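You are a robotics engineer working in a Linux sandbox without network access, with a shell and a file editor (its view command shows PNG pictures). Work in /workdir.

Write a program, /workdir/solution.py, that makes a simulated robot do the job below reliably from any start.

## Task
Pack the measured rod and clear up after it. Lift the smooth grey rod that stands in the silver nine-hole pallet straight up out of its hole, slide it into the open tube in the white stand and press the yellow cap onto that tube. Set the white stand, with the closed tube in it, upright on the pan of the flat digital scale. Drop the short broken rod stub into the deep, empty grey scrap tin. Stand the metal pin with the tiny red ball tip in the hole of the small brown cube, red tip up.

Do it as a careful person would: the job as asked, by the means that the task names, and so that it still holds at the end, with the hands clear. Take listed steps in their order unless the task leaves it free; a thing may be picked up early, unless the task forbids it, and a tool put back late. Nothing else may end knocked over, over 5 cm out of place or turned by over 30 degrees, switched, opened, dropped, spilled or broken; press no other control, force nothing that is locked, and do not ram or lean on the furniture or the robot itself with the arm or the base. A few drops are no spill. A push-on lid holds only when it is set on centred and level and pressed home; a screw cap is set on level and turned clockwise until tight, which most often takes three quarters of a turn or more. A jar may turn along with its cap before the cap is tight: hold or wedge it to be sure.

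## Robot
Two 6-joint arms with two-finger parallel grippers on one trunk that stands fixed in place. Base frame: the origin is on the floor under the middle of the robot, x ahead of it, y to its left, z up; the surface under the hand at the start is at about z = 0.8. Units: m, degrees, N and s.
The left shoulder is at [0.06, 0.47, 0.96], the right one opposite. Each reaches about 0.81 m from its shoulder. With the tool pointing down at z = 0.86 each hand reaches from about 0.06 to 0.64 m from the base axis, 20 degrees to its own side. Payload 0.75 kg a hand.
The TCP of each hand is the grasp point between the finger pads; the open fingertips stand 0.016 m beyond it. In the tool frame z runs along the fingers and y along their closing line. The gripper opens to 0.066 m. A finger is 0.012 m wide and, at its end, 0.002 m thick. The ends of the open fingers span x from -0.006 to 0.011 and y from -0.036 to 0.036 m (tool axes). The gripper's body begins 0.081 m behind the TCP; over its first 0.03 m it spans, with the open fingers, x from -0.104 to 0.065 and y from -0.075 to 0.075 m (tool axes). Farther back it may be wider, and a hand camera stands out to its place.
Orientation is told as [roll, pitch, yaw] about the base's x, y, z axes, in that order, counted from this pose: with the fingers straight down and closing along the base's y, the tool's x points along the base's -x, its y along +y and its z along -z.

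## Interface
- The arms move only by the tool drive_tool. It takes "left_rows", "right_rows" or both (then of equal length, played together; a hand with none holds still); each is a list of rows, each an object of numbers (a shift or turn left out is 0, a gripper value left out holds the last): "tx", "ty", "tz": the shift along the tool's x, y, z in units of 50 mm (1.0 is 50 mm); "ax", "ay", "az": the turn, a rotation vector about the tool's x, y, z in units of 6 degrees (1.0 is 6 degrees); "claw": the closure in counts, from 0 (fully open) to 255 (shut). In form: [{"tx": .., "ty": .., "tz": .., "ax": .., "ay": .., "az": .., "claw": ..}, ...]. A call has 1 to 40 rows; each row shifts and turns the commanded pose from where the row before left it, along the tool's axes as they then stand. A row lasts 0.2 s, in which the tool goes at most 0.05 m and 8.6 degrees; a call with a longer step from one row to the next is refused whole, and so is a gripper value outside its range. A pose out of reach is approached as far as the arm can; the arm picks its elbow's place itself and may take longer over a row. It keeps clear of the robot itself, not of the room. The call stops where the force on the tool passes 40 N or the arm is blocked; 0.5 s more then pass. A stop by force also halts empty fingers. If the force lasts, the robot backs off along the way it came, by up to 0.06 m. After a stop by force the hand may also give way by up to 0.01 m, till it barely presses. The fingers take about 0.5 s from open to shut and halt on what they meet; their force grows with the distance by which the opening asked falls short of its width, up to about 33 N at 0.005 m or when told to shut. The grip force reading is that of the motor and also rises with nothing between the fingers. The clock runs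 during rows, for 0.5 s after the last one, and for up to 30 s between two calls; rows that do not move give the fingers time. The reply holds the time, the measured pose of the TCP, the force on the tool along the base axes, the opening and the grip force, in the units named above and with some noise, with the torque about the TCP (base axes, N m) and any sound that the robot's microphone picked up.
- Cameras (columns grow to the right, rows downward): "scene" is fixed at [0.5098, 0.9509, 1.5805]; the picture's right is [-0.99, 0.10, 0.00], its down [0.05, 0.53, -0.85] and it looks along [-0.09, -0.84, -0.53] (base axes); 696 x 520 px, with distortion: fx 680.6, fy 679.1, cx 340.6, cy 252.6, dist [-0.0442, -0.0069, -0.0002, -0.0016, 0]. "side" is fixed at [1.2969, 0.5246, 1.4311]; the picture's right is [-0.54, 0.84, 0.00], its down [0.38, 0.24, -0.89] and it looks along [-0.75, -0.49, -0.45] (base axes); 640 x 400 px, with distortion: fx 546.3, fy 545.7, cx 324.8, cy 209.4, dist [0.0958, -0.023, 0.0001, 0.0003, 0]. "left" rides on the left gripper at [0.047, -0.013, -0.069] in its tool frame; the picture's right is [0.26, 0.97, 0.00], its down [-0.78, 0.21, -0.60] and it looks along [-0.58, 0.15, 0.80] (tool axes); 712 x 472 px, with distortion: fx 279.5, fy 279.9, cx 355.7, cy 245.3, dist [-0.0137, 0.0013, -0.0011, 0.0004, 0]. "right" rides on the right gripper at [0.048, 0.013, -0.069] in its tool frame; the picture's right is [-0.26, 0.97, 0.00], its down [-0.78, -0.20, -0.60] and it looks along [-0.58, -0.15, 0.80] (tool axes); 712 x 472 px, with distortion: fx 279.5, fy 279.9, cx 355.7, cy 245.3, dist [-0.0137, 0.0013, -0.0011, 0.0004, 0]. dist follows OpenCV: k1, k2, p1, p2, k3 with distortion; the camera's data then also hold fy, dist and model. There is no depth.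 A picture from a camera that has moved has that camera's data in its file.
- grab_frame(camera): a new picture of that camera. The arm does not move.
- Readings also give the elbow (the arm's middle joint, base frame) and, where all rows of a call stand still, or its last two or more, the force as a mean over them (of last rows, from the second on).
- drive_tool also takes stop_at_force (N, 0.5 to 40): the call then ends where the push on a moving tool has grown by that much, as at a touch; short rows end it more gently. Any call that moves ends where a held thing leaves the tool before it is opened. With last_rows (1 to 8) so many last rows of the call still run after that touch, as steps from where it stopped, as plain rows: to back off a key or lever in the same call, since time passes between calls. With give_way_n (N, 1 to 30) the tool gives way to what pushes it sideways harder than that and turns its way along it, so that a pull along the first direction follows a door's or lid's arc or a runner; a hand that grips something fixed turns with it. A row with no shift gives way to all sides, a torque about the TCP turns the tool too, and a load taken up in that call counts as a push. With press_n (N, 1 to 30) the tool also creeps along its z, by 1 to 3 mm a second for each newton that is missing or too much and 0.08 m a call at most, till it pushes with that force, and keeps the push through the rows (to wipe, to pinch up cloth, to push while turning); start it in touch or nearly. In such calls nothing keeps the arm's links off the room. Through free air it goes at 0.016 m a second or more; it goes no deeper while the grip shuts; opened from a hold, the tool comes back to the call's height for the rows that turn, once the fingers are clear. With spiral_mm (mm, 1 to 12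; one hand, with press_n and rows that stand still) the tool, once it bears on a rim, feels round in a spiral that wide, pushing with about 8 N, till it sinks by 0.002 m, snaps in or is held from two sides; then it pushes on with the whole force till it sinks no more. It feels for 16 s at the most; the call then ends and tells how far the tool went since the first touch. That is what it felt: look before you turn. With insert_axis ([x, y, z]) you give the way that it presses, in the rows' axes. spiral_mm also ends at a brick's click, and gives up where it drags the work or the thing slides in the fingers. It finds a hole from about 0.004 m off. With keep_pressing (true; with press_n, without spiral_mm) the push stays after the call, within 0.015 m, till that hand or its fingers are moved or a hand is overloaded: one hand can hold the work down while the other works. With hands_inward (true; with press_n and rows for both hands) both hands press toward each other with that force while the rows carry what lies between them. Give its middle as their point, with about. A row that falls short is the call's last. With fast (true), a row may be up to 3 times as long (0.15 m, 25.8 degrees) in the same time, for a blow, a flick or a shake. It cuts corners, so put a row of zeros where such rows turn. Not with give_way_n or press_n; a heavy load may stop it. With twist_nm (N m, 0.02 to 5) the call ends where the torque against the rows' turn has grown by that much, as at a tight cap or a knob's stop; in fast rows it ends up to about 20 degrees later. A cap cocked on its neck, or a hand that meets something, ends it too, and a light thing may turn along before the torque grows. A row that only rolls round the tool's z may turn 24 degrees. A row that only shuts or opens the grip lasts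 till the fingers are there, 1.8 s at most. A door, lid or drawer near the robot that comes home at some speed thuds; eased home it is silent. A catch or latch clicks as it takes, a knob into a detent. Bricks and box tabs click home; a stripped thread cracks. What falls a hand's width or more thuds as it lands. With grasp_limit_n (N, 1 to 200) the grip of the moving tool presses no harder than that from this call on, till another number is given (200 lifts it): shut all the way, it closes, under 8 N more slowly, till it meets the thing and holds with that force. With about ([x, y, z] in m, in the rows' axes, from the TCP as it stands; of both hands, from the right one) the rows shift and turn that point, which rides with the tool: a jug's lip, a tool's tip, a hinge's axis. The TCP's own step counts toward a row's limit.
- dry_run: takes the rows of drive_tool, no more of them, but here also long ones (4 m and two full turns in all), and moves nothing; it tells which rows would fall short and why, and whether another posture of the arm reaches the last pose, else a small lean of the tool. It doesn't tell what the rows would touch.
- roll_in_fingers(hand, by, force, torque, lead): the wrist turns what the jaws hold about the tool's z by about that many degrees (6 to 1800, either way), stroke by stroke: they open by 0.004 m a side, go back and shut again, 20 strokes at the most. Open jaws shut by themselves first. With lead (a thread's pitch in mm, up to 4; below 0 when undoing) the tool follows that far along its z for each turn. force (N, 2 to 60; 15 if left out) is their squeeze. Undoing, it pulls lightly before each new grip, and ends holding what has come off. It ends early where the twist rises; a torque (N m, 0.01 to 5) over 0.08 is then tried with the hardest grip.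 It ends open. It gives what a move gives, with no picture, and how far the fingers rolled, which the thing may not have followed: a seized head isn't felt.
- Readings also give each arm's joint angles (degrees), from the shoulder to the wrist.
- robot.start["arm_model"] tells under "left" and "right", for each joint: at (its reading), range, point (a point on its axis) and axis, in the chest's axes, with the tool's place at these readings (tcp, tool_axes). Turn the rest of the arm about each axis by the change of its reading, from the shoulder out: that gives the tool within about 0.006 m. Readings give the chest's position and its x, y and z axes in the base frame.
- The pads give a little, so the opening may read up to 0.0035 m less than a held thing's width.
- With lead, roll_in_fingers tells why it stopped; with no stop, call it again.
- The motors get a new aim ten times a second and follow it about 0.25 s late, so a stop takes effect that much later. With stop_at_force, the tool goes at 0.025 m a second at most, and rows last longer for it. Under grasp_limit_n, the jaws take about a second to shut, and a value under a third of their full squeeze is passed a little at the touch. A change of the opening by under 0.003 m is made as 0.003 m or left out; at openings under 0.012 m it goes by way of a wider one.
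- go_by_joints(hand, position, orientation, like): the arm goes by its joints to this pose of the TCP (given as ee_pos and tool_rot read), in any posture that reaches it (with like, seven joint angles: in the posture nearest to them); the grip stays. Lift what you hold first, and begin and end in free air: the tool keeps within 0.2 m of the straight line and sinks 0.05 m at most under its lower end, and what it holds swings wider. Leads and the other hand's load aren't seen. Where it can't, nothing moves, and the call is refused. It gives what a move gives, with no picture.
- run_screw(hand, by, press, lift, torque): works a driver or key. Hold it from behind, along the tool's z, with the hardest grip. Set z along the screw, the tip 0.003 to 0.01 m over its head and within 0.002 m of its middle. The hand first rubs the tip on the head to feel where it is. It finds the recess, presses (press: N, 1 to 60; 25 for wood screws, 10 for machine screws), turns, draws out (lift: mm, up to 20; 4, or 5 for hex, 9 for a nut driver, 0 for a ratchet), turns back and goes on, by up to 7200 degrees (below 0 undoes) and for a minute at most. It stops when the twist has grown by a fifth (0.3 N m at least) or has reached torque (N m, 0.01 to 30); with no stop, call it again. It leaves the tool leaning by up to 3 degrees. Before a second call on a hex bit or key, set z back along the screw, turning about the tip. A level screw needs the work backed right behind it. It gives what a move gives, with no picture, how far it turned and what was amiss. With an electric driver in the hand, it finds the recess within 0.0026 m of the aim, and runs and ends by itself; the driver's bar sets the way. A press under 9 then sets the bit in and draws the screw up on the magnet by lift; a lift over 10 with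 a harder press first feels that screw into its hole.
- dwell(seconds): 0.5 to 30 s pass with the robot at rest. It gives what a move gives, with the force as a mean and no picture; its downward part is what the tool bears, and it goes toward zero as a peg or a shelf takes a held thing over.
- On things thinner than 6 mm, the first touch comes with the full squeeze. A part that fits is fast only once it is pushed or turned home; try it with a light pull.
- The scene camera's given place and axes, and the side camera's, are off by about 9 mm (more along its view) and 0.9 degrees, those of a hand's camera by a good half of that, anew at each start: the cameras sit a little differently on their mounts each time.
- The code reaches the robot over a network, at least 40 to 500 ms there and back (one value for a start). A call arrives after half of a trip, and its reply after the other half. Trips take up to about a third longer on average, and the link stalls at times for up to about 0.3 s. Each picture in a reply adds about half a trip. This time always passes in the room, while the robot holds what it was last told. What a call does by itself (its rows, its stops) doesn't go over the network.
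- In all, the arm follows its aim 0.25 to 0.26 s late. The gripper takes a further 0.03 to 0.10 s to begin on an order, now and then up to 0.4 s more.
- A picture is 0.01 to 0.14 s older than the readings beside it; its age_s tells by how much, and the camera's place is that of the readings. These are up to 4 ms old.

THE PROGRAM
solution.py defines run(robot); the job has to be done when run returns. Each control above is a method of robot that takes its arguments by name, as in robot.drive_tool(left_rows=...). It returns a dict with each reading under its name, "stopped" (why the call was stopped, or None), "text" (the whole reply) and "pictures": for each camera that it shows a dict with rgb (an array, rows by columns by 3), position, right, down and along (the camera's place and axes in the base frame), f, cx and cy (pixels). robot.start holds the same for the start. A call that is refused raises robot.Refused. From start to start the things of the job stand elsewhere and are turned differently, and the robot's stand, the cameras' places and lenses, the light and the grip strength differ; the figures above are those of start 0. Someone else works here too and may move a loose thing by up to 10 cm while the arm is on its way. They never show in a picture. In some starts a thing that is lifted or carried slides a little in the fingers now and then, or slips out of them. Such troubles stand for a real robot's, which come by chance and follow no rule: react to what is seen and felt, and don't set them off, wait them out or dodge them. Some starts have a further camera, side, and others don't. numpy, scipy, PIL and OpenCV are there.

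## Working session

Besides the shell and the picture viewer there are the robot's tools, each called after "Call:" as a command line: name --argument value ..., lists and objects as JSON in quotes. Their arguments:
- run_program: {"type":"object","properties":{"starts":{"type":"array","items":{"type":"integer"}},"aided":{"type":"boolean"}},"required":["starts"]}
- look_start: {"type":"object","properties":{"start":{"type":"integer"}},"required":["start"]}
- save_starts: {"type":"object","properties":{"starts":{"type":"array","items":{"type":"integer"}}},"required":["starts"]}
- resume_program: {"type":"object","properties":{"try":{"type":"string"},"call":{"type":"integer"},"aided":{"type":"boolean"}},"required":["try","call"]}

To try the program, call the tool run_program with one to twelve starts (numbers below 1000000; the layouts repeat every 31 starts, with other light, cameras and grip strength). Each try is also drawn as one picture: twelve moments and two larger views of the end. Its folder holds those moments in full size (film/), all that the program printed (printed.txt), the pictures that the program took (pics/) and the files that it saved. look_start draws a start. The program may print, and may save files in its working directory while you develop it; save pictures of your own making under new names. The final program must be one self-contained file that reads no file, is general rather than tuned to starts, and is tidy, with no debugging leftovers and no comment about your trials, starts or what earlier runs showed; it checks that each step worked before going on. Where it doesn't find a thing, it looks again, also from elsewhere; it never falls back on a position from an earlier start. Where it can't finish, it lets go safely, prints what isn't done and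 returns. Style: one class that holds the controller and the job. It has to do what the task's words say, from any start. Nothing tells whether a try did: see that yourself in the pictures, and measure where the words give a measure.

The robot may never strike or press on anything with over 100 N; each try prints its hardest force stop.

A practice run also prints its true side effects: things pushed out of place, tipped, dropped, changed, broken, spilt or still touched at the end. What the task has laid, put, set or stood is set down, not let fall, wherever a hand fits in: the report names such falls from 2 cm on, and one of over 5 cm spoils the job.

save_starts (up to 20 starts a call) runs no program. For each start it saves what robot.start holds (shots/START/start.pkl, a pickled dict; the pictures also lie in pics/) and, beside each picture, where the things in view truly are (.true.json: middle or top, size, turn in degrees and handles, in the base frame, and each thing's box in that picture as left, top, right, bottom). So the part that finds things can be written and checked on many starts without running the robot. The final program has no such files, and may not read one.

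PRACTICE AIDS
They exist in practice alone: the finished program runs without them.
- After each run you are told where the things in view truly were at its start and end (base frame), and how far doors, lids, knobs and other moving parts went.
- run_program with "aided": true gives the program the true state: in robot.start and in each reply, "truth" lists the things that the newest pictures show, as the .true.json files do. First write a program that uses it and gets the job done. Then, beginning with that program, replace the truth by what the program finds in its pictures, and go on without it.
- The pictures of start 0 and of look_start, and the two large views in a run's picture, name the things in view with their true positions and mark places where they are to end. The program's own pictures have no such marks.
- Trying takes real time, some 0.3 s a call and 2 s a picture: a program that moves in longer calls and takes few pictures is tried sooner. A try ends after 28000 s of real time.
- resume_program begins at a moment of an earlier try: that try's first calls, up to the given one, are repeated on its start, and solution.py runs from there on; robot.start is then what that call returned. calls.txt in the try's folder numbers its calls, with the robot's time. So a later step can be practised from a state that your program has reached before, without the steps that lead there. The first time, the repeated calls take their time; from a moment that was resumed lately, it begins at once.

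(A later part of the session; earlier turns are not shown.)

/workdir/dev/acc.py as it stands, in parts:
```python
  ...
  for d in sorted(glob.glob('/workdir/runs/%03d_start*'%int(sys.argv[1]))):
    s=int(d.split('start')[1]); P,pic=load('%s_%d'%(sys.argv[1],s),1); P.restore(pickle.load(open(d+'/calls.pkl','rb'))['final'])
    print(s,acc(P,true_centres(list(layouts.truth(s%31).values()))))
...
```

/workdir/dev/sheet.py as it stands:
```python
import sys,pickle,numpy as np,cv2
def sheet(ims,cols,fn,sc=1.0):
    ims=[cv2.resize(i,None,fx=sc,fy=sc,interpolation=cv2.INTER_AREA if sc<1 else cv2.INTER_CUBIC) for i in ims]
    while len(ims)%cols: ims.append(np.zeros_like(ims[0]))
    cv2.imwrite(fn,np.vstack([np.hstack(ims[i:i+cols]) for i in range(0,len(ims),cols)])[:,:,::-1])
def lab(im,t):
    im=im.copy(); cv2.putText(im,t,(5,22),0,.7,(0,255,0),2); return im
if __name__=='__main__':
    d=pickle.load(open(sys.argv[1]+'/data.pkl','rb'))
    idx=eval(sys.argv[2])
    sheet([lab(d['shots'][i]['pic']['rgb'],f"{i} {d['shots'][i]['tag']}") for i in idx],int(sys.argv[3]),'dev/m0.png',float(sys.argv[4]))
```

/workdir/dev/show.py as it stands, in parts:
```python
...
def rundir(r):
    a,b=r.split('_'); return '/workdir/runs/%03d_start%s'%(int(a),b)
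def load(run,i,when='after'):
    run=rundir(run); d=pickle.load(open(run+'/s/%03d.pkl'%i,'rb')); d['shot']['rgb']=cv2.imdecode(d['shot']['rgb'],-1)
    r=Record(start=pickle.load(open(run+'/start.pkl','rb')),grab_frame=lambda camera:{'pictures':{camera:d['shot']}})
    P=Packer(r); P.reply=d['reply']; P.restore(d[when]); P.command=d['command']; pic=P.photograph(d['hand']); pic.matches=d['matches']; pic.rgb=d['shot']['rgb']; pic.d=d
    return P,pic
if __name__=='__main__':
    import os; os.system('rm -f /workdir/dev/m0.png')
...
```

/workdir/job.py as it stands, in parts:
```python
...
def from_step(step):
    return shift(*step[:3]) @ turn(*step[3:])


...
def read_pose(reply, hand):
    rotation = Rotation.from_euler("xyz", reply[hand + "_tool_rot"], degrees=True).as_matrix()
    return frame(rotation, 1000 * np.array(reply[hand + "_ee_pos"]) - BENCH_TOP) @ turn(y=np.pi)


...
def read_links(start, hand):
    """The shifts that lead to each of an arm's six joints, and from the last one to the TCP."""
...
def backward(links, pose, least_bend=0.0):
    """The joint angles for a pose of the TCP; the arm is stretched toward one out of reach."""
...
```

View /workdir/dev/m0.png

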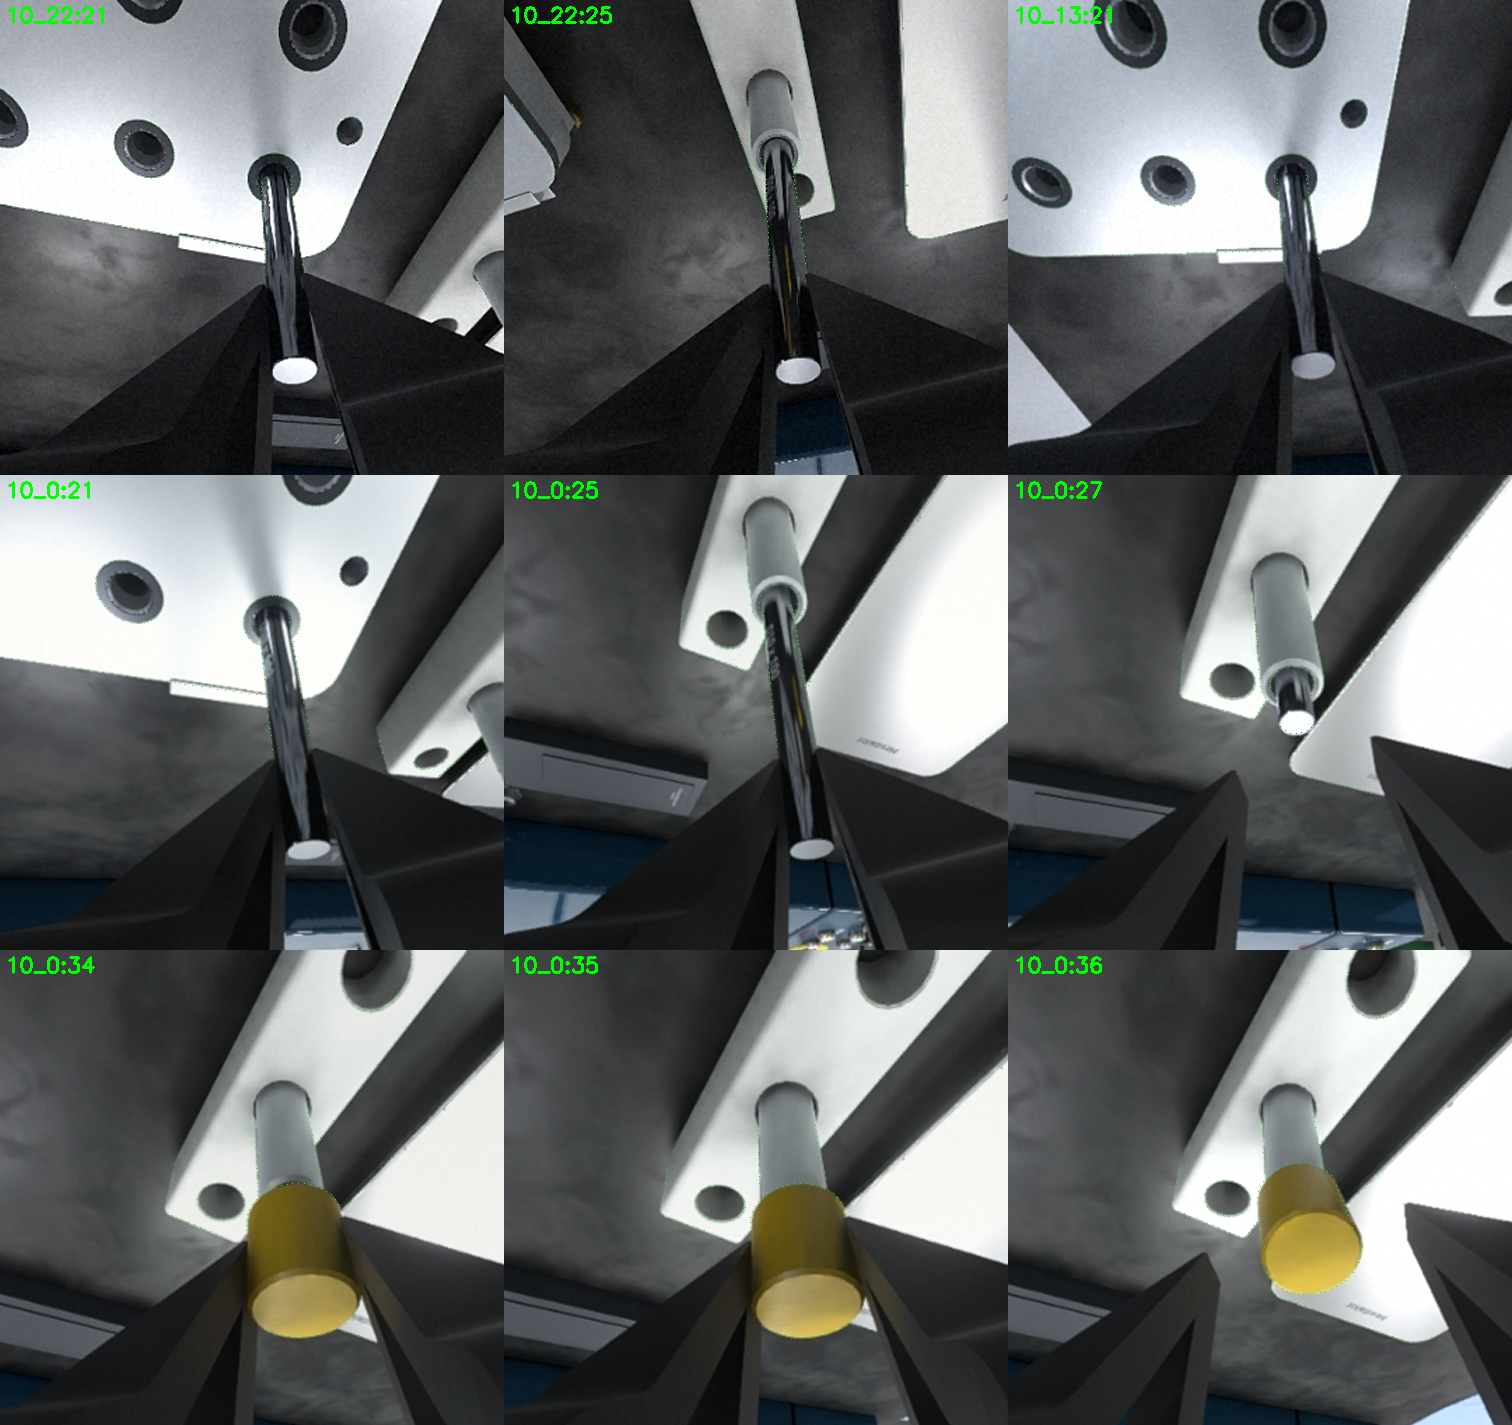

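```bash
cd /workdir/dev && cat > jl.py <<'E'
from show import *
def series(run,h='right'):
    d=rundir(run); st=pickle.load(open(d+'/start.pkl','rb')); L=read_links(st,h); C=read_pose(st,h); out=[]
    for n,k,a,r in pickle.load(open(d+'/calls.pkl','rb'))['calls']:
        if h+'_rows' not in a: continue
        for row in a[h+'_rows']: C=C@from_step(np.array([row.get(x,0) for x in('tx','ty','tz','ax','ay','az')])*np.repeat([50,6*DEG],3))
        if r['stopped']: C=read_pose(r,h)
        out.append((n,backward(L,C)/DEG,backward(L,read_pose(r,h))/DEG,r))
    return out
G=lambda v,f='%5.2f':' '.join(f%x for x in v)
if __name__=='__main__':
    S=series(sys.argv[1]); a,b=int(sys.argv[2]),int(sys.argv[3])
    for (n0,c0,m0,_),(n,c,m,r) in zip(S,S[1:]):
        if a<=n<=b: print(n,G(m[[1,2,4]],'%.0f'),'|dc',G(c-c0),'|dm',G(m-m0),'|lag',G(c-m))
E
python3 jl.py 10_0 41 94
```

```text
41 16 89 49 |dc 17.99 42.58 -23.46  1.85 -42.98 -12.63 |dm 18.15 40.74 -22.53  1.88 -42.99 -12.69 |lag  0.48  0.96 -0.44 -0.62  0.09  0.53
43 18 89 48 |dc  0.46  1.14  1.04 -1.06 -2.08  0.81 |dm  0.55  1.40  0.54 -1.11 -1.51  0.87 |lag  0.39  0.70  0.06 -0.57 -0.48  0.47
44 19 91 45 |dc -0.15  0.84  2.29  0.34 -3.09 -0.41 |dm  0.03  1.13  1.94  0.10 -3.06 -0.28 |lag  0.21  0.42  0.41 -0.33 -0.51  0.34
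46 19 91 45 |dc -0.07  0.39  0.02  0.07 -0.41 -0.14 |dm -0.00  0.32  0.14 -0.03 -0.37  0.09 |lag  0.14  0.49  0.30 -0.22 -0.55  0.11
47 19 91 44 |dc  0.00  0.00  0.00  0.00  0.00  0.00 |dm -0.05  0.02  0.02  0.17 -0.03 -0.17 |lag  0.19  0.47  0.28 -0.40 -0.53  0.28
49 19 90 46 |dc -0.01 -2.05 -1.64 -0.05  2.23  0.06 |dm -0.03  0.00 -1.00 -0.07  1.90  0.02 |lag  0.21 -1.58 -0.37 -0.37 -0.20  0.32
50 19 90 47 |dc  0.02 -0.84 -0.36  0.03  0.32  0.05 |dm -0.02 -0.57 -0.28  0.13  0.45 -0.09 |lag  0.26 -1.85 -0.45 -0.47 -0.33  0.46
51 18 89 48 |dc  0.04 -0.64 -0.77 -0.14  1.23  0.17 |dm  0.01 -0.53 -0.83 -0.16  1.26  0.09 |lag  0.29 -1.96 -0.39 -0.44 -0.35  0.54
52 18 88 49 |dc  0.03 -0.58 -0.93 -0.01  1.44  0.12 |dm  0.03 -0.62 -0.92 -0.07  1.34  0.33 |lag  0.29 -1.91 -0.40 -0.38 -0.25  0.33
53 41 41 76 |dc  7.91 22.50 -46.29  3.33 26.06 -8.12 |dm  8.04 22.95 -47.08  3.11 26.30 -7.78 |lag  0.16 -2.36  0.39 -0.16 -0.49 -0.01
55 40 44 73 |dc  0.90 -1.12  3.57 -3.46 -3.05  6.60 |dm  0.66 -0.69  2.92 -3.16 -2.58  6.03 |lag  0.40 -2.78  1.05 -0.47 -0.96  0.55
57 40 44 73 |dc  0.19  0.26 -0.46 -0.09  0.19  0.21 |dm  0.20 -0.16  0.14 -0.07 -0.09  0.20 |lag  0.39 -2.37  0.46 -0.48 -0.68  0.56
58 40 44 73 |dc  0.02  0.14  0.33 -0.00 -0.47 -0.01 |dm  0.02 -0.06  0.01  0.01 -0.15  0.01 |lag  0.40 -2.16  0.77 -0.49 -1.00  0.54
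59 40 44 73 |dc -0.00 -0.04  0.65  0.01 -0.61 -0.04 |dm -0.01  0.09 -0.20  0.04 -0.28 -0.02 |lag  0.40 -2.29  1.62 -0.52 -1.33  0.53
61 40 45 72 |dc -0.01 -0.54  0.95  0.01 -0.41 -0.03 |dm  0.04 -0.05  1.35 -0.04 -0.70 -0.01 |lag  0.35 -2.78  1.23 -0.46 -1.04  0.50
62 40 46 72 |dc -0.03  0.02  0.35  0.02 -0.37 -0.05 |dm  0.01 -0.03  0.46 -0.00 -0.34 -0.02 |lag  0.32 -2.74  1.12 -0.44 -1.07  0.47
63 40 46 72 |dc -0.03  0.18 -0.32  0.01  0.14 -0.02 |dm  0.01 -0.02 -0.00 -0.00  0.02  0.01 |lag  0.28 -2.53  0.79 -0.42 -0.95  0.44
64 39 46 71 |dc -0.03  0.20 -0.36  0.01  0.16 -0.03 |dm -0.00 -0.15  0.23  0.01 -0.18 -0.02 |lag  0.25 -2.18  0.20 -0.42 -0.61  0.43
65 39 46 72 |dc -0.03  0.20 -0.36  0.01  0.16 -0.03 |dm -0.01  0.06 -0.19  0.00  0.13 -0.00 |lag  0.23 -2.05  0.04 -0.41 -0.58  0.41
66 39 46 71 |dc -0.02  0.09  0.22  0.02 -0.31 -0.04 |dm  0.00 -0.17  0.23  0.01 -0.16 -0.01 |lag  0.21 -1.79  0.03 -0.41 -0.73  0.37
67 39 46 72 |dc -0.03  0.17 -0.31  0.01  0.14 -0.02 |dm -0.01  0.14 -0.46  0.01  0.22  0.00 |lag  0.19 -1.75  0.18 -0.41 -0.81  0.35
68 39 46 71 |dc -0.02 -0.11  0.57  0.02 -0.46 -0.05 |dm -0.00 -0.10  0.14  0.03 -0.34 -0.03 |lag  0.18 -1.76  0.61 -0.42 -0.93  0.33
69 39 46 71 |dc -0.02 -0.33  0.58  0.02 -0.25 -0.04 |dm  0.01 -0.05  0.15 -0.03 -0.21  0.10 |lag  0.15 -2.04  1.03 -0.37 -0.97  0.19
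70 39 46 71 |dc -0.02 -0.42  0.74  0.02 -0.32 -0.04 |dm -0.01  0.02  0.22  0.03 -0.03 -0.12 |lag  0.13 -2.47  1.54 -0.38 -1.25  0.26
71 39 46 71 |dc -0.02 -0.20  0.36  0.01 -0.15 -0.03 |dm -0.03 -0.03  0.30  0.01 -0.16 -0.04 |lag  0.14 -2.65  1.60 -0.38 -1.24  0.27
72 39 48 70 |dc  0.00 -0.13  0.61  0.01 -0.48 -0.03 |dm  0.00 -0.32  1.48 -0.04 -0.87  0.05 |lag  0.14 -2.46  0.73 -0.33 -0.85  0.20
73 39 48 70 |dc  0.02  0.44 -0.78 -0.02  0.33  0.05 |dm  0.01  0.02 -0.28  0.01  0.07  0.02 |lag  0.15 -2.03  0.24 -0.35 -0.59  0.23
74 39 47 70 |dc  0.01  0.21 -0.37 -0.01  0.16  0.02 |dm  0.02 -0.13 -0.33  0.02  0.06  0.02 |lag  0.14 -1.69  0.19 -0.37 -0.48  0.22
75 39 47 70 |dc -0.02 -0.17  0.68  0.02 -0.51 -0.06 |dm -0.06  0.15 -0.07  0.02  0.02 -0.06 |lag  0.17 -2.01  0.94 -0.37 -1.01  0.22
76 39 48 70 |dc  0.03 -0.13  0.24 -0.01 -0.10  0.02 |dm  0.01 -0.12  0.49  0.00 -0.36 -0.01 |lag  0.19 -2.02  0.69 -0.38 -0.75  0.26
77 39 48 70 |dc  0.02 -0.10  0.55  0.00 -0.46 -0.01 |dm -0.01  0.05  0.29  0.00 -0.24 -0.02 |lag  0.22 -2.16  0.95 -0.38 -0.97  0.27
78 39 49 69 |dc  0.03 -0.03  0.44 -0.00 -0.41  0.00 |dm  0.04 -0.03  0.56 -0.00 -0.53  0.00 |lag  0.20 -2.16  0.84 -0.38 -0.86  0.27
79 39 49 69 |dc -0.01 -0.03  0.43  0.01 -0.40 -0.03 |dm -0.04 -0.08  0.44  0.03 -0.45 -0.07 |lag  0.24 -2.11  0.83 -0.41 -0.80  0.31
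80 39 49 69 |dc  0.02 -0.07  0.36 -0.00 -0.29  0.00 |dm  0.01  0.02 -0.05 -0.00  0.03  0.01 |lag  0.25 -2.20  1.25 -0.40 -1.13  0.30
81 39 50 68 |dc  0.01 -0.09  0.41  0.00 -0.32 -0.01 |dm  0.03 -0.06  0.74 -0.12 -0.49  0.04 |lag  0.23 -2.23  0.91 -0.28 -0.96  0.26
83 39 53 66 |dc  0.00 -0.33  2.10  0.05 -1.77 -0.11 |dm -0.00 -0.24  2.90  0.04 -2.26 -0.16 |lag  0.24 -2.32  0.11 -0.27 -0.47  0.31
84 39 53 65 |dc  0.01  0.33  0.94  0.03 -1.28 -0.07 |dm -0.02  0.03  0.66  0.11 -1.08 -0.21 |lag  0.27 -2.02  0.40 -0.35 -0.67  0.45
85 39 55 63 |dc  0.00  0.02  1.49  0.05 -1.51 -0.10 |dm  0.02  0.10  1.45  0.02 -1.35 -0.08 |lag  0.25 -2.10  0.44 -0.33 -0.83  0.43
86 39 56 62 |dc -0.01  0.28  1.04  0.05 -1.32 -0.10 |dm -0.04 -0.11  1.11  0.05 -1.40 -0.04 |lag  0.28 -1.71  0.37 -0.33 -0.75  0.37
87 39 57 61 |dc  0.02  0.13  1.30  0.04 -1.43 -0.08 |dm  0.01 -0.03  1.27  0.06 -1.44 -0.10 |lag  0.29 -1.55  0.41 -0.35 -0.74  0.39
88 39 58 59 |dc -0.00  0.16  1.26  0.06 -1.41 -0.11 |dm  0.03 -0.01  1.39 -0.00 -1.39  0.03 |lag  0.26 -1.38  0.27 -0.30 -0.76  0.25
89 39 59 58 |dc -0.02  0.38  0.87  0.06 -1.25 -0.11 |dm  0.01 -0.01  0.64  0.03 -1.13  0.03 |lag  0.24 -0.99  0.50 -0.27 -0.88  0.10
90 39 61 56 |dc -0.03  0.10  1.37  0.08 -1.47 -0.15 |dm -0.02  0.01  1.55  0.04 -1.66 -0.04 |lag  0.23 -0.91  0.33 -0.23 -0.68 -0.00
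91 39 61 55 |dc -0.01  0.30  1.03  0.07 -1.32 -0.12 |dm  0.04  0.09  0.77 -0.03 -1.06 -0.09 |lag  0.17 -0.70  0.58 -0.14 -0.93 -0.04
92 39 63 54 |dc -0.03  0.26  1.06  0.08 -1.32 -0.15 |dm  0.01 -0.03  1.25  0.13 -1.40 -0.24 |lag  0.13 -0.40  0.39 -0.18 -0.85  0.05
93 39 63 54 |dc -0.06  0.10  0.22  0.05 -0.31 -0.10 |dm  0.01  0.02 -0.00 -0.00 -0.02  0.01 |lag  0.06 -0.33  0.62 -0.13 -1.14 -0.06
94 39 63 53 |dc -0.07  0.08  0.21  0.05 -0.29 -0.11 |dm -0.03 -0.01  0.65  0.11 -0.73 -0.22 |lag  0.02 -0.23  0.18 -0.19 -0.70  0.06
```

```bash
cd /workdir && ls && wc -l src/* && cat src/10_base.py src/20_shapes.py
```

```text
__pycache__
dev
job.py
pics
runs
shots
solution.py
src
start0
  149 src/10_base.py
  131 src/20_shapes.py
  195 src/30_vision.py
  261 src/40_model.py
  214 src/50_move.py
  178 src/60_job.py
    4 src/90_run.py
 1132 total
"""Pack the measured rod and clear up after it.

The program keeps one model of the bench: a tree of poses (arm bases, joint offsets, hands, cameras
and things) with a common covariance. Every picture of a hand camera corrects that model, by fitting
the outlines of the things to the edges in the picture. So the arms are calibrated while the things
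are found, and what a hand holds is measured in the fingers before it is put anywhere.

Lengths are in mm, with z counted from the bench top. Angles are in radians unless marked DEG.
"""
import copy
from types import SimpleNamespace as Record

import cv2
import numpy as np
from scipy import fft
from scipy.spatial import ConvexHull
from scipy.spatial.transform import Rotation

DEG = np.pi / 180
HANDS = ("right", "left")
BENCH_TOP = np.array([0.0, 0.0, 800.0])
UP = np.array([0.0, 0.0, 1.0])


# ---------------------------------------------------------------- poses

def frame(rotation, position=(0, 0, 0)):
    pose = np.eye(4)
    pose[:3, :3], pose[:3, 3] = rotation, position
    return pose


def shift(x=0.0, y=0.0, z=0.0):
    return frame(np.eye(3), (x, y, z))


def turn(x=0.0, y=0.0, z=0.0):
    """The pose that turns by a rotation vector."""
    return frame(cv2.Rodrigues(np.array([x, y, z], float))[0])


def invert(pose):
    return frame(pose[:3, :3].T, -pose[:3, :3].T @ pose[:3, 3])


def carry(pose, points):
    return np.asarray(points) @ pose[:3, :3].T + pose[:3, 3]


def to_step(pose):
    """A pose as six numbers: its shift and its rotation vector."""
    return np.concatenate([pose[:3, 3], Rotation.from_matrix(pose[:3, :3]).as_rotvec()])


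def from_step(step):
    return shift(*step[:3]) @ turn(*step[3:])


def adjoint(pose):
    """Takes a small step in a pose's own axes to the same step in its parent's axes."""
    result = np.zeros((6, 6))
    result[:3, :3] = result[3:, 3:] = pose[:3, :3]
    result[:3, 3:] = np.cross(pose[:3, 3], pose[:3, :3].T).T
    return result


def length(vectors):
    return np.linalg.norm(vectors, axis=-1)


def unit(vectors):
    return vectors / (np.linalg.norm(vectors, axis=-1, keepdims=True) + 1e-12)


def tilt(pose):
    """The angle between a thing's axis and the vertical."""
    return np.arccos(np.clip(pose[2, 2], -1, 1))


def pointing(heading, lean):
    """A hand that points down, with its fingers swung out by lean toward heading."""
    return turn(z=heading) @ turn(y=np.pi - lean)


def spread(across, up, tip, spin):
    """Standard deviations of a pose, from mm and degrees."""
    return np.array([across, across, up, tip * DEG, tip * DEG, spin * DEG])


# ---------------------------------------------------------------- arms

JOINT_AXES = np.eye(3)[[2, 1, 1, 2, 1, 2]]
JOINT_LOW = np.array([-120, -60, 27, -110, 14, -168]) * DEG
JOINT_HIGH = np.array([120, 68, 150, 110, 116, 168]) * DEG


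def read_pose(reply, hand):
    rotation = Rotation.from_euler("xyz", reply[hand + "_tool_rot"], degrees=True).as_matrix()
    return frame(rotation, 1000 * np.array(reply[hand + "_ee_pos"]) - BENCH_TOP) @ turn(y=np.pi)


def read_camera(shot):
    axes = np.array([shot["right"], shot["down"], shot["along"]]).T
    return frame(Rotation.from_matrix(axes).as_matrix(), 1000 * np.array(shot["position"]) - BENCH_TOP)


def read_links(start, hand):
    """The shifts that lead to each of an arm's six joints, and from the last one to the TCP."""
    model = start["arm_model"][hand]
    shoulder, elbow, wrist = 1000 * np.array(model["point"])[[1, 3, 5]]
    swing = np.array(model["axis"][0]) * model["at"][0] * DEG
    links = np.zeros((7, 3))
    links[0] = shoulder + 1000 * np.array(start["chest position"]) - BENCH_TOP
    links[2] = (elbow - shoulder) @ (turn(*swing) @ turn(y=model["at"][1] * DEG))[:3, :3] * [1, 0, 1]
    links[3, 2] = length(wrist - elbow)
    links[6, 2] = length(1000 * np.array(model["tcp"]) - wrist)
    return links


def forward(links, joints):
    """The pose of the TCP, and the step that each joint gives it."""
    pose, steps = np.eye(4), []
    for link, axis, angle in zip(links, JOINT_AXES, joints):
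        pose = pose @ shift(*link) @ turn(*axis * angle)
        steps.append(adjoint(pose)[:, 3:] @ axis)
    return pose @ shift(*links[6]), np.array(steps).T


def backward(links, pose, least_bend=0.0):
    """The joint angles for a pose of the TCP; the arm is stretched toward one out of reach."""
    x, y, z = pose[:3, 3] - links[6, 2] * pose[:3, 2] - links[0]
    upper, fore, crank = length(links[2]), links[3, 2], np.arctan2(links[2, 0], links[2, 2])
    stretch = (x * x + y * y + z * z - upper ** 2 - fore ** 2) / (2 * upper * fore)
    bend = np.arccos(np.clip(stretch, -1, np.cos(least_bend)))
    waist, elbow = np.arctan2(y, x), bend + crank
    shoulder = np.arctan2(np.hypot(x, y), z) - np.arctan2(fore * np.sin(bend), upper + fore * np.cos(bend)) - crank
    wrist = turn(y=-shoulder - elbow) @ turn(z=-waist) @ pose
    return np.array([waist, shoulder, elbow, np.arctan2(wrist[1, 2], wrist[0, 2]), tilt(wrist),
                     np.arctan2(wrist[2, 1], -wrist[2, 0])])


def strain(joints):
    """How awkward a posture is; infinite outside the joints' working range."""
    room = np.minimum(joints - JOINT_LOW, JOINT_HIGH - joints)
    if room.min() < 0:
        return np.inf
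    return 3 * np.exp(-room / (8 * DEG)).sum() + joints[3] ** 2 + 0.1 * joints[5] ** 2


# ---------------------------------------------------------------- shapes

# A tint weighs red, green and blue so that the inside of an outline comes out above its outside.
ANY = np.zeros(3)
BRIGHT = np.ones(3) / 3
DARK = -BRIGHT
YELLOW = np.array([0.5, 0.5, -1.0])
BROWN = np.array([1.0, 0.0, -1.0])
RED = np.array([1.0, -0.6, -0.4])

PALLET_TOP, PALLET_HOLE_FLOOR, PALLET_PITCH = 64.0, 44.0, 42.0
PALLET_HOLES = [(PALLET_PITCH * i, PALLET_PITCH * j) for i in (-1, 0, 1) for j in (-1, 0, 1)]
STAND_TOP, TUBE_TOP, TUBE_FLOOR = 40.0, 94.2, 9.0
CUBE_TOP, CUBE_FLOOR = 40.0, 8.0
SCALE_TOP, TIN_TOP = 18.0, 75.5
ROD_LENGTH, CAP_HEIGHT, STUB_LENGTH = 100.0, 28.2, 30.0


def circle(radius, x=0.0, y=0.0, z=0.0, count=48):
    angles = np.arange(count) * 2 * np.pi / count
    return np.c_[x + radius * np.cos(angles), y + radius * np.sin(angles), np.full(count, z)]


def plate(half_x, half_y, radius, z):
    """A rectangle with round corners."""
    arc = circle(radius, z=z, count=24)
    corners = [(1, 1), (-1, 1), (-1, -1), (1, -1)]
    return np.vstack([np.roll(arc, -6 * i, 0)[:7] + [x * (half_x - radius), y * (half_y - radius), 0]
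                      for i, (x, y) in enumerate(corners)])


def block(half_x, half_y, height, radius):
    """A box with round edges."""
    angles = np.linspace(0, 1.5, 5)
    return np.vstack([plate(half_x - inset, half_y - inset, radius - inset, z)
                      for inset, rise in zip(radius * (1 - np.cos(angles)), radius * (1 - np.sin(angles)))
                      for z in (rise, height - rise)])


def lathe(*profile):
    return np.vstack([circle(radius, z=z) for radius, z in profile])


def face(points, tint, group=0):
    """A flat outline that looks along the thing's z. Each group of outlines counts alike in a match."""
    return Record(points=points, tint=tint, group=group, above=-np.inf, planes=None)


def solid(points, tint, group=0, above=-np.inf):
    """A convex body, whose silhouette counts from the height above on."""
    normals = np.vstack([circle(1, count=16), UP, -UP])
    return Record(points=points, tint=tint, group=group, above=above,
                  planes=np.c_[normals, (points @ normals.T).max(0)])


def outside(planes, points):
    """About how far points lie outside a convex body."""
    return (planes[:, :3] @ points.T - planes[:, 3:]).max(0)


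def shape(top, period, *parts):
    """A thing with its top face at the height top. It looks the same every period degrees (0: round)."""
    skin = []
    solids = [part for part in parts if part.planes is not None]
    for part in solids:
        ticks = [np.linspace(low, high, 2 * int((high - low) / 14) + 3)
                 for low, high in zip(part.points.min(0), part.points.max(0))]
        grid = np.stack(np.meshgrid(*ticks), -1).reshape(-1, 3)
        skin.append(grid[np.abs(outside(part.planes, grid) + 1) < 2.5])
    return Record(top=top, period=period, parts=parts, solids=solids, skin=np.vstack(skin),
                  width=np.ptp(solids[0].points[:, 1]))


SHAPES = {
    "pallet": shape(PALLET_TOP, 180,
                    solid(np.vstack([plate(72, 72, 16, z) for z in (10, PALLET_TOP - 1)]), ANY, above=np.inf),
                    face(plate(72, 72, 16, 63.9), BRIGHT),
                    *[face(circle(9.1, x, y, 64.1), DARK, 1) for x, y in PALLET_HOLES],
                    *[face(circle(4.2, x, y, 64), DARK, 1) for x in (-21, 21) for y in (-61, 61)]),
    "scale": shape(SCALE_TOP, 360,
                   solid(np.vstack([plate(109, 84, 19, z) for z in (4, SCALE_TOP - 1)]), ANY, above=np.inf),
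                   face(plate(109.1, 84.15, 19, 17.3), BRIGHT),
                   face(circle(9.5, -86.4, -55, 19.1), DARK, 1)),
    "stand": shape(STAND_TOP, 180,
                   solid(block(70, 19.85, STAND_TOP, 2.8), BRIGHT, above=8),
                   *[face(circle(10.5, x, 0, STAND_TOP), DARK, 1) for x in (-50, 50)]),
    "cube": shape(CUBE_TOP, 90,
                  solid(block(19.75, 19.75, CUBE_TOP, 2.75), BROWN, above=8),
                  face(circle(5.95, z=CUBE_TOP), DARK, 1)),
    "tin": shape(TIN_TOP, 0,
                 solid(lathe((39.8, 0), (42.1, TIN_TOP)), ANY),
                 face(circle(40.1, z=TIN_TOP), DARK, 1)),
    "cap": shape(CAP_HEIGHT, 0,
                 solid(lathe((12.3, 0), (12.3, CAP_HEIGHT - 1), (11.3, CAP_HEIGHT)), YELLOW)),
    "tube": shape(TUBE_TOP, 0,
                  solid(lathe((9.5, STAND_TOP), (9.5, TUBE_TOP)), ANY, above=45),
                  face(circle(6.55, z=TUBE_TOP), DARK, 1)),
    "rod": shape(ROD_LENGTH, 0, solid(lathe((5, 0), (5, ROD_LENGTH)), ANY)),
    "pin": shape(88, 0,
                 solid(lathe((5, 0), (5, 70), (1.5, 77)), ANY),
                 solid(lathe(*[(2.8 * np.sin(a), 85.5 - 2.8 * np.cos(a)) for a in np.linspace(0.05, 3.1, 11)]), RED, 1)),
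    "stub": shape(STUB_LENGTH, 0,
                  solid(lathe((5.85, 0), (5.85, STUB_LENGTH)), ANY),
                  face(circle(5.85, z=STUB_LENGTH), ANY, 1)),
}


def hull(*sections):
    """A convex body through rectangles (z, x from, x to, y from, y to)."""
    corners = np.array([(x, y, z) for z, *sides in sections for x in sides[:2] for y in sides[2:]], float)
    return Record(points=corners, planes=np.unique(ConvexHull(corners).equations.round(6), axis=0) * [1, 1, 1, -1])


def carry_planes(pose, planes):
    normals = planes[:, :3] @ pose[:3, :3].T
    return np.c_[normals, planes[:, 3] + normals @ pose[:3, 3]]


FINGER = [hull((16, -4, 8.5, 0, 3), (-33, -14, 20, 2, 21)),
          hull((-33, -14, 20, 2, 21), (-45, -20, 31, 3, 25), (-60, -25, 33, 3, 28), (-81, -25, 33, 3, 28))]
PALM = [hull((-81, -104, 65, -75, 75), (-140, -104, 65, -75, 75), (-220, -45, 45, -45, 45)),
        hull((-66, 38, 62, -30, 30), (-81, 33, 65, -30, 30))]


def fingers(gap):
    """The bodies of both fingers in the tool's axes."""
    sides = [np.diag([1, side, 1, 1]) @ shift(y=gap / 2) for side in (1, -1)]
    return [Record(points=carry(side, body.points), planes=carry_planes(side, body.planes))
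            for side in sides for body in FINGER]
```

```bash
cd /workdir && cat src/30_vision.py
```

```text
# ---------------------------------------------------------------- pictures

GAMMA = 2.2
MATCH = 0.6
FIT_SLACK = np.diag(spread(0.4, 0.4, 0.3, 0.3) ** 2)


def develop(shot):
    """A picture in linear light, with its gradients, its grain and its lens."""
    rgb = shot["rgb"].astype(np.float32)
    soft = cv2.GaussianBlur(rgb, (0, 0), 1.1)
    slopes = [cv2.Sobel(soft, cv2.CV_32F, *order, scale=1 / 8) for order in ((1, 0), (0, 1))]
    return Record(soft=soft, slopes=slopes, light=cv2.GaussianBlur((rgb / 255) ** GAMMA, (0, 0), 0.6),
                  grain=1.5 + 3 * np.median(np.abs(slopes[0])), size=np.array(rgb.shape[1::-1]),
                  focal=np.array([shot["f"], shot["fy"]]), centre=np.array([shot["cx"], shot["cy"]]),
                  distortion=shot["dist"][:4])


def project(picture, points):
    """The pixels of points given in the camera's axes."""
    x, y = np.moveaxis(points[..., :2] / np.maximum(points[..., 2:], 1), -1, 0)
    k1, k2, p1, p2 = picture.distortion
    square = np.minimum(x * x + y * y, 4)
    gain = 1 + square * (k1 + k2 * square) + 2 * (square < 4) * (p1 * y + p2 * x)
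    return np.stack([x * gain + p2 * square, y * gain + p1 * square], -1) * picture.focal + picture.centre


def sample(image, pixels):
    return cv2.remap(image, pixels.astype(np.float32), None, cv2.INTER_LINEAR, borderMode=cv2.BORDER_REPLICATE)


def in_sight(picture, points, blockers):
    """Which points lie in the picture and behind none of the convex bodies (all in the camera's axes)."""
    pixels = project(picture, points)
    seen = (points[:, 2] > 20) & (pixels > 4).all(1) & (pixels < picture.size - 5).all(1)
    for planes in blockers:
        rays = points[seen] - 2 * unit(points[seen])
        rates = planes[:, :3] @ rays.T + 1e-9
        reach = planes[:, 3:] / rates
        enter = np.where(rates < 0, reach, 0).max(0, initial=0)
        seen[seen] = enter >= np.where(rates > 0, reach, 1).min(0, initial=1)
    return seen


def outline(thing, view, spacing):
    """Marks on a thing's outlines, spacing (an angle) apart, for its pose view in the camera's axes.

    A mark is a row of point, tangent (both in the thing's axes), tint and group.
    """
    marks = [np.zeros((0, 10))]
    for part in thing.parts:
        seen = carry(view, part.points)
        ahead = seen[:, 2] > 10
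        if ahead.mean() < 0.4:
            continue
        if part.planes is not None:
            flat = (1000 * seen[ahead, :2] / seen[ahead, 2:]).astype(np.float32)
            ring = part.points[ahead][cv2.convexHull(flat, returnPoints=False)[:, 0]]
        elif view[:3, 2] @ unit(seen.mean(0)) < -0.2:
            ring = part.points[::-1]
        else:
            continue
        ring = np.vstack([ring, ring[:1]])
        run = np.r_[0, np.cumsum(length(np.diff(unit(carry(view, ring)), axis=0)))]
        count = int(np.clip(run[-1] / spacing, 12, 200))
        stops = (np.arange(count) + 0.5) * run[-1] / count
        points = np.stack([np.interp(stops, run, column) for column in ring.T], 1)
        tangents = unit(np.diff(ring, axis=0)[np.searchsorted(run, stops) - 1])
        rows = np.c_[points, tangents, np.tile([*part.tint, part.group], (count, 1))]
        marks.append(rows[points[:, 2] >= part.above])
    return np.vstack(marks)


def lay(picture, marks, view):
    """The marks' pixels, their outward normals, and how far a step of the thing moves them along these."""
    points = carry(view, marks[:, :3])
    pixels = project(picture, points)
    along = unit(project(picture, carry(view, marks[:, :3] + 0.01 * marks[:, 3:6])) - pixels)
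    normals = along[:, ::-1] * [1, -1]
    across = normals * picture.focal / points[:, 2:]
    pull = np.c_[across, -(across * points[:, :2]).sum(1) / points[:, 2]] @ view[:3, :3]
    return pixels, normals, np.c_[pull, np.cross(marks[:, :3], pull)]


def contrast(marks, falls):
    """The strength of each mark's kind of edge, from the colours' outward falls (mark, place, colour)."""
    tints = marks[:, None, 6:9]
    return np.where(tints.any(2), (falls * tints).sum(2), np.sqrt((falls ** 2).mean(2)))


def gradients(picture, marks, pixels, normals):
    """The strength of each mark's kind of edge at pixels (mark, place), across the outline and along it."""
    right, down = (sample(slope, pixels) for slope in picture.slopes)
    x, y = normals.astype(np.float32).T[:, :, None, None]
    return contrast(marks, -right * x - down * y).clip(0), np.abs(contrast(marks, right * y - down * x))


def scan(picture, marks, believed, doubt):
    """Try a grid of poses along the ways in which doubt moves the marks most, and give the best one."""
    marks = marks[::1 + len(marks) // 100]
    pixels, normals, _ = lay(picture, marks, believed)
    ways = np.linalg.cholesky(doubt).T
    moves = 100 * np.array([project(picture, carry(believed @ from_step(way / 100), marks[:, :3])) - pixels
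                            for way in ways])
    mixes, sizes, _ = np.linalg.svd(moves.reshape(6, -1) / np.sqrt(len(marks)), full_matrices=False)
    counts = np.minimum((sizes[:3] * [2, 2, 1]).astype(int), [28, 28, 3])
    ticks = [3 * np.arange(-count, count + 1) / max(count, 1) for count in counts]
    trials = np.stack(np.meshgrid(*ticks), -1).reshape(-1, 3) @ mixes[:, :3].T
    across, along = gradients(picture, marks, pixels[:, None] + trials @ moves.transpose(1, 0, 2), normals)
    score = (across ** 2 / (across ** 2 + 4 * along ** 2 + picture.grain ** 2)).mean(0)
    return believed @ from_step(trials[np.argmax(score * (1 - length(trials) ** 2 / 80))] @ ways)


def edges(picture, marks, pixels, normals, reach):
    """For each mark: how far out its edge lies, how clear it is (0 to 1), and how much brighter inside."""
    ticks = np.arange(-np.ceil(reach) - 1, np.ceil(reach) + 1.1, 0.5)
    lines = pixels[:, None] + ticks[:, None] * normals[:, None]
    beside = (normals[:, ::-1] * [1, -1])[:, None]
    light = sum(sample(picture.light, lines + side * beside) for side in (-1, 0, 1)) / 3
    to_grey = 255 / GAMMA * (light.mean((1, 2), keepdims=True) + 1e-3) ** (1 / GAMMA - 1)
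    strength = contrast(marks, (light[:, :-2] - light[:, 2:]) * to_grey)
    inner, middle, outer = strength[:, :-2], strength[:, 1:-1], strength[:, 2:]
    peaks = (middle >= inner) & (middle > outer) & (middle > picture.grain)
    best = (peaks * np.sqrt(np.abs(middle)) * np.exp(-0.8 * (ticks[2:-2] / reach) ** 2)).argmax(1)
    at = np.arange(len(marks)), best
    found = peaks.any(1)
    offsets = ticks[best + 2] + (inner[at] - outer[at]) / np.minimum(inner[at] - 2 * middle[at] + outer[at], -1e-6) / 4
    within, without = light[:, :-4][at].mean(1), light[:, 4:][at].mean(1)
    return found * offsets, found * np.clip(middle[at] / 15, 0, 1), (within - without) / (within + without + 1e-3)


def fit_outline(picture, marks, view, believed, doubt):
    """Move a thing from the pose view until its marks lie on edges; doubt is the covariance of believed.

    Gives the pose, what the edges alone tell of it (weight and pull), and the share of marks matched.
    A seventh unknown takes up the glare that makes bright things look larger.
    """
    prior = np.zeros((7, 7))
    prior[:6, :6], prior[6, 6] = np.linalg.inv(doubt), 1 / 0.4 ** 2
    slopes = lay(picture, marks, view)[2]
    widest = np.sqrt(((slopes @ doubt) * slopes).sum(1).max())
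    trust = min(1, 25 / len(marks)) / 0.3 ** 2
    for reach in np.r_[np.geomspace(np.clip(widest, 3, 7), 2, 4), 2]:
        pixels, normals, slopes = lay(picture, marks, view)
        offsets, clear, glare = edges(picture, marks, pixels, normals, reach)
        slopes = np.c_[slopes, glare]
        back = np.r_[to_step(invert(view) @ believed), 0]
        step = np.zeros(7)
        for width in (0.6, 0.4, 0.3, 0.3):
            weighted = slopes.T * trust * clear / (1 + ((offsets - slopes @ step) / (width * reach)) ** 2)
            weight, pull = weighted @ slopes, weighted @ offsets
            step = np.linalg.solve(weight + prior, pull + prior @ back)
        last, view = view, view @ from_step(step[:6])
    across, along = gradients(picture, marks, (pixels + offsets[:, None] * normals)[:, None], normals)
    near = np.abs(offsets - slopes @ step) < 0.8 + 0.2 * length(slopes[:, :3])
    groups = marks[:, 9].astype(int)
    counts = np.bincount(groups)
    shares = np.bincount(groups, near & (clear > 0) & (across > 1.5 * along)[:, 0]) / np.maximum(counts, 1)
    leak = weight[:6, 6] / (weight[6, 6] + prior[6, 6])
    surprise = back @ prior @ back
    return Record(view=last, weight=weight[:6, :6] - np.outer(leak, weight[6, :6]), pull=pull[:6] - leak * pull[6],
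                  match=np.average(shares, weights=np.minimum(counts, 12)) * (surprise < 40), surprise=surprise)


def edge_map(picture, points, tint):
    """Edges at a grid of points (camera's axes), as complex numbers that hold twice their direction."""
    colours = sample(picture.soft, project(picture, points))
    if tint.min() < 0 < tint.max():
        colours = (colours @ tint)[..., None]
    along_x, along_y = np.gradient(colours, axis=(0, 1))
    slopes = along_x + 1j * along_y
    return (slopes ** 2).mean(2) / ((np.abs(slopes) ** 2).mean(2) + picture.grain ** 2)


def best_places(field, cell, marks, yaws, count):
    """Where marks seen from above fit an edge map best: rows of score, cell indices and yaw."""
    size = [fft.next_fast_len(side) for side in field.shape]
    spectrum = fft.fft2(field.astype(np.complex64), size)
    points, normals = (marks[:, 0] + 1j * marks[:, 1]) / cell, marks[:, 4] - 1j * marks[:, 3]
    groups = marks[:, 9].astype(int)
    weights = 1 / np.sqrt(np.bincount(groups)[groups])
    best, best_yaw = np.zeros(size, np.float32), np.zeros(size)
    for yaw in yaws:
        turned = points * np.exp(1j * yaw)
        template = np.zeros(size, np.complex64)
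        np.add.at(template, (np.rint(turned.real).astype(int), np.rint(turned.imag).astype(int)),
                  weights / weights.sum() * (normals * np.exp(1j * yaw)) ** 2)
        score = fft.ifft2(spectrum * fft.fft2(template).conj()).real
        best_yaw[score > best] = yaw
        best = np.maximum(best, score)
    rows, columns = np.nonzero((best == cv2.dilate(best, np.ones((9, 9)))) & (best > 0.05))
    places = np.c_[best[rows, columns], rows, columns, best_yaw[rows, columns]]
    return places[np.argsort(-places[:, 0])[:count]]
```

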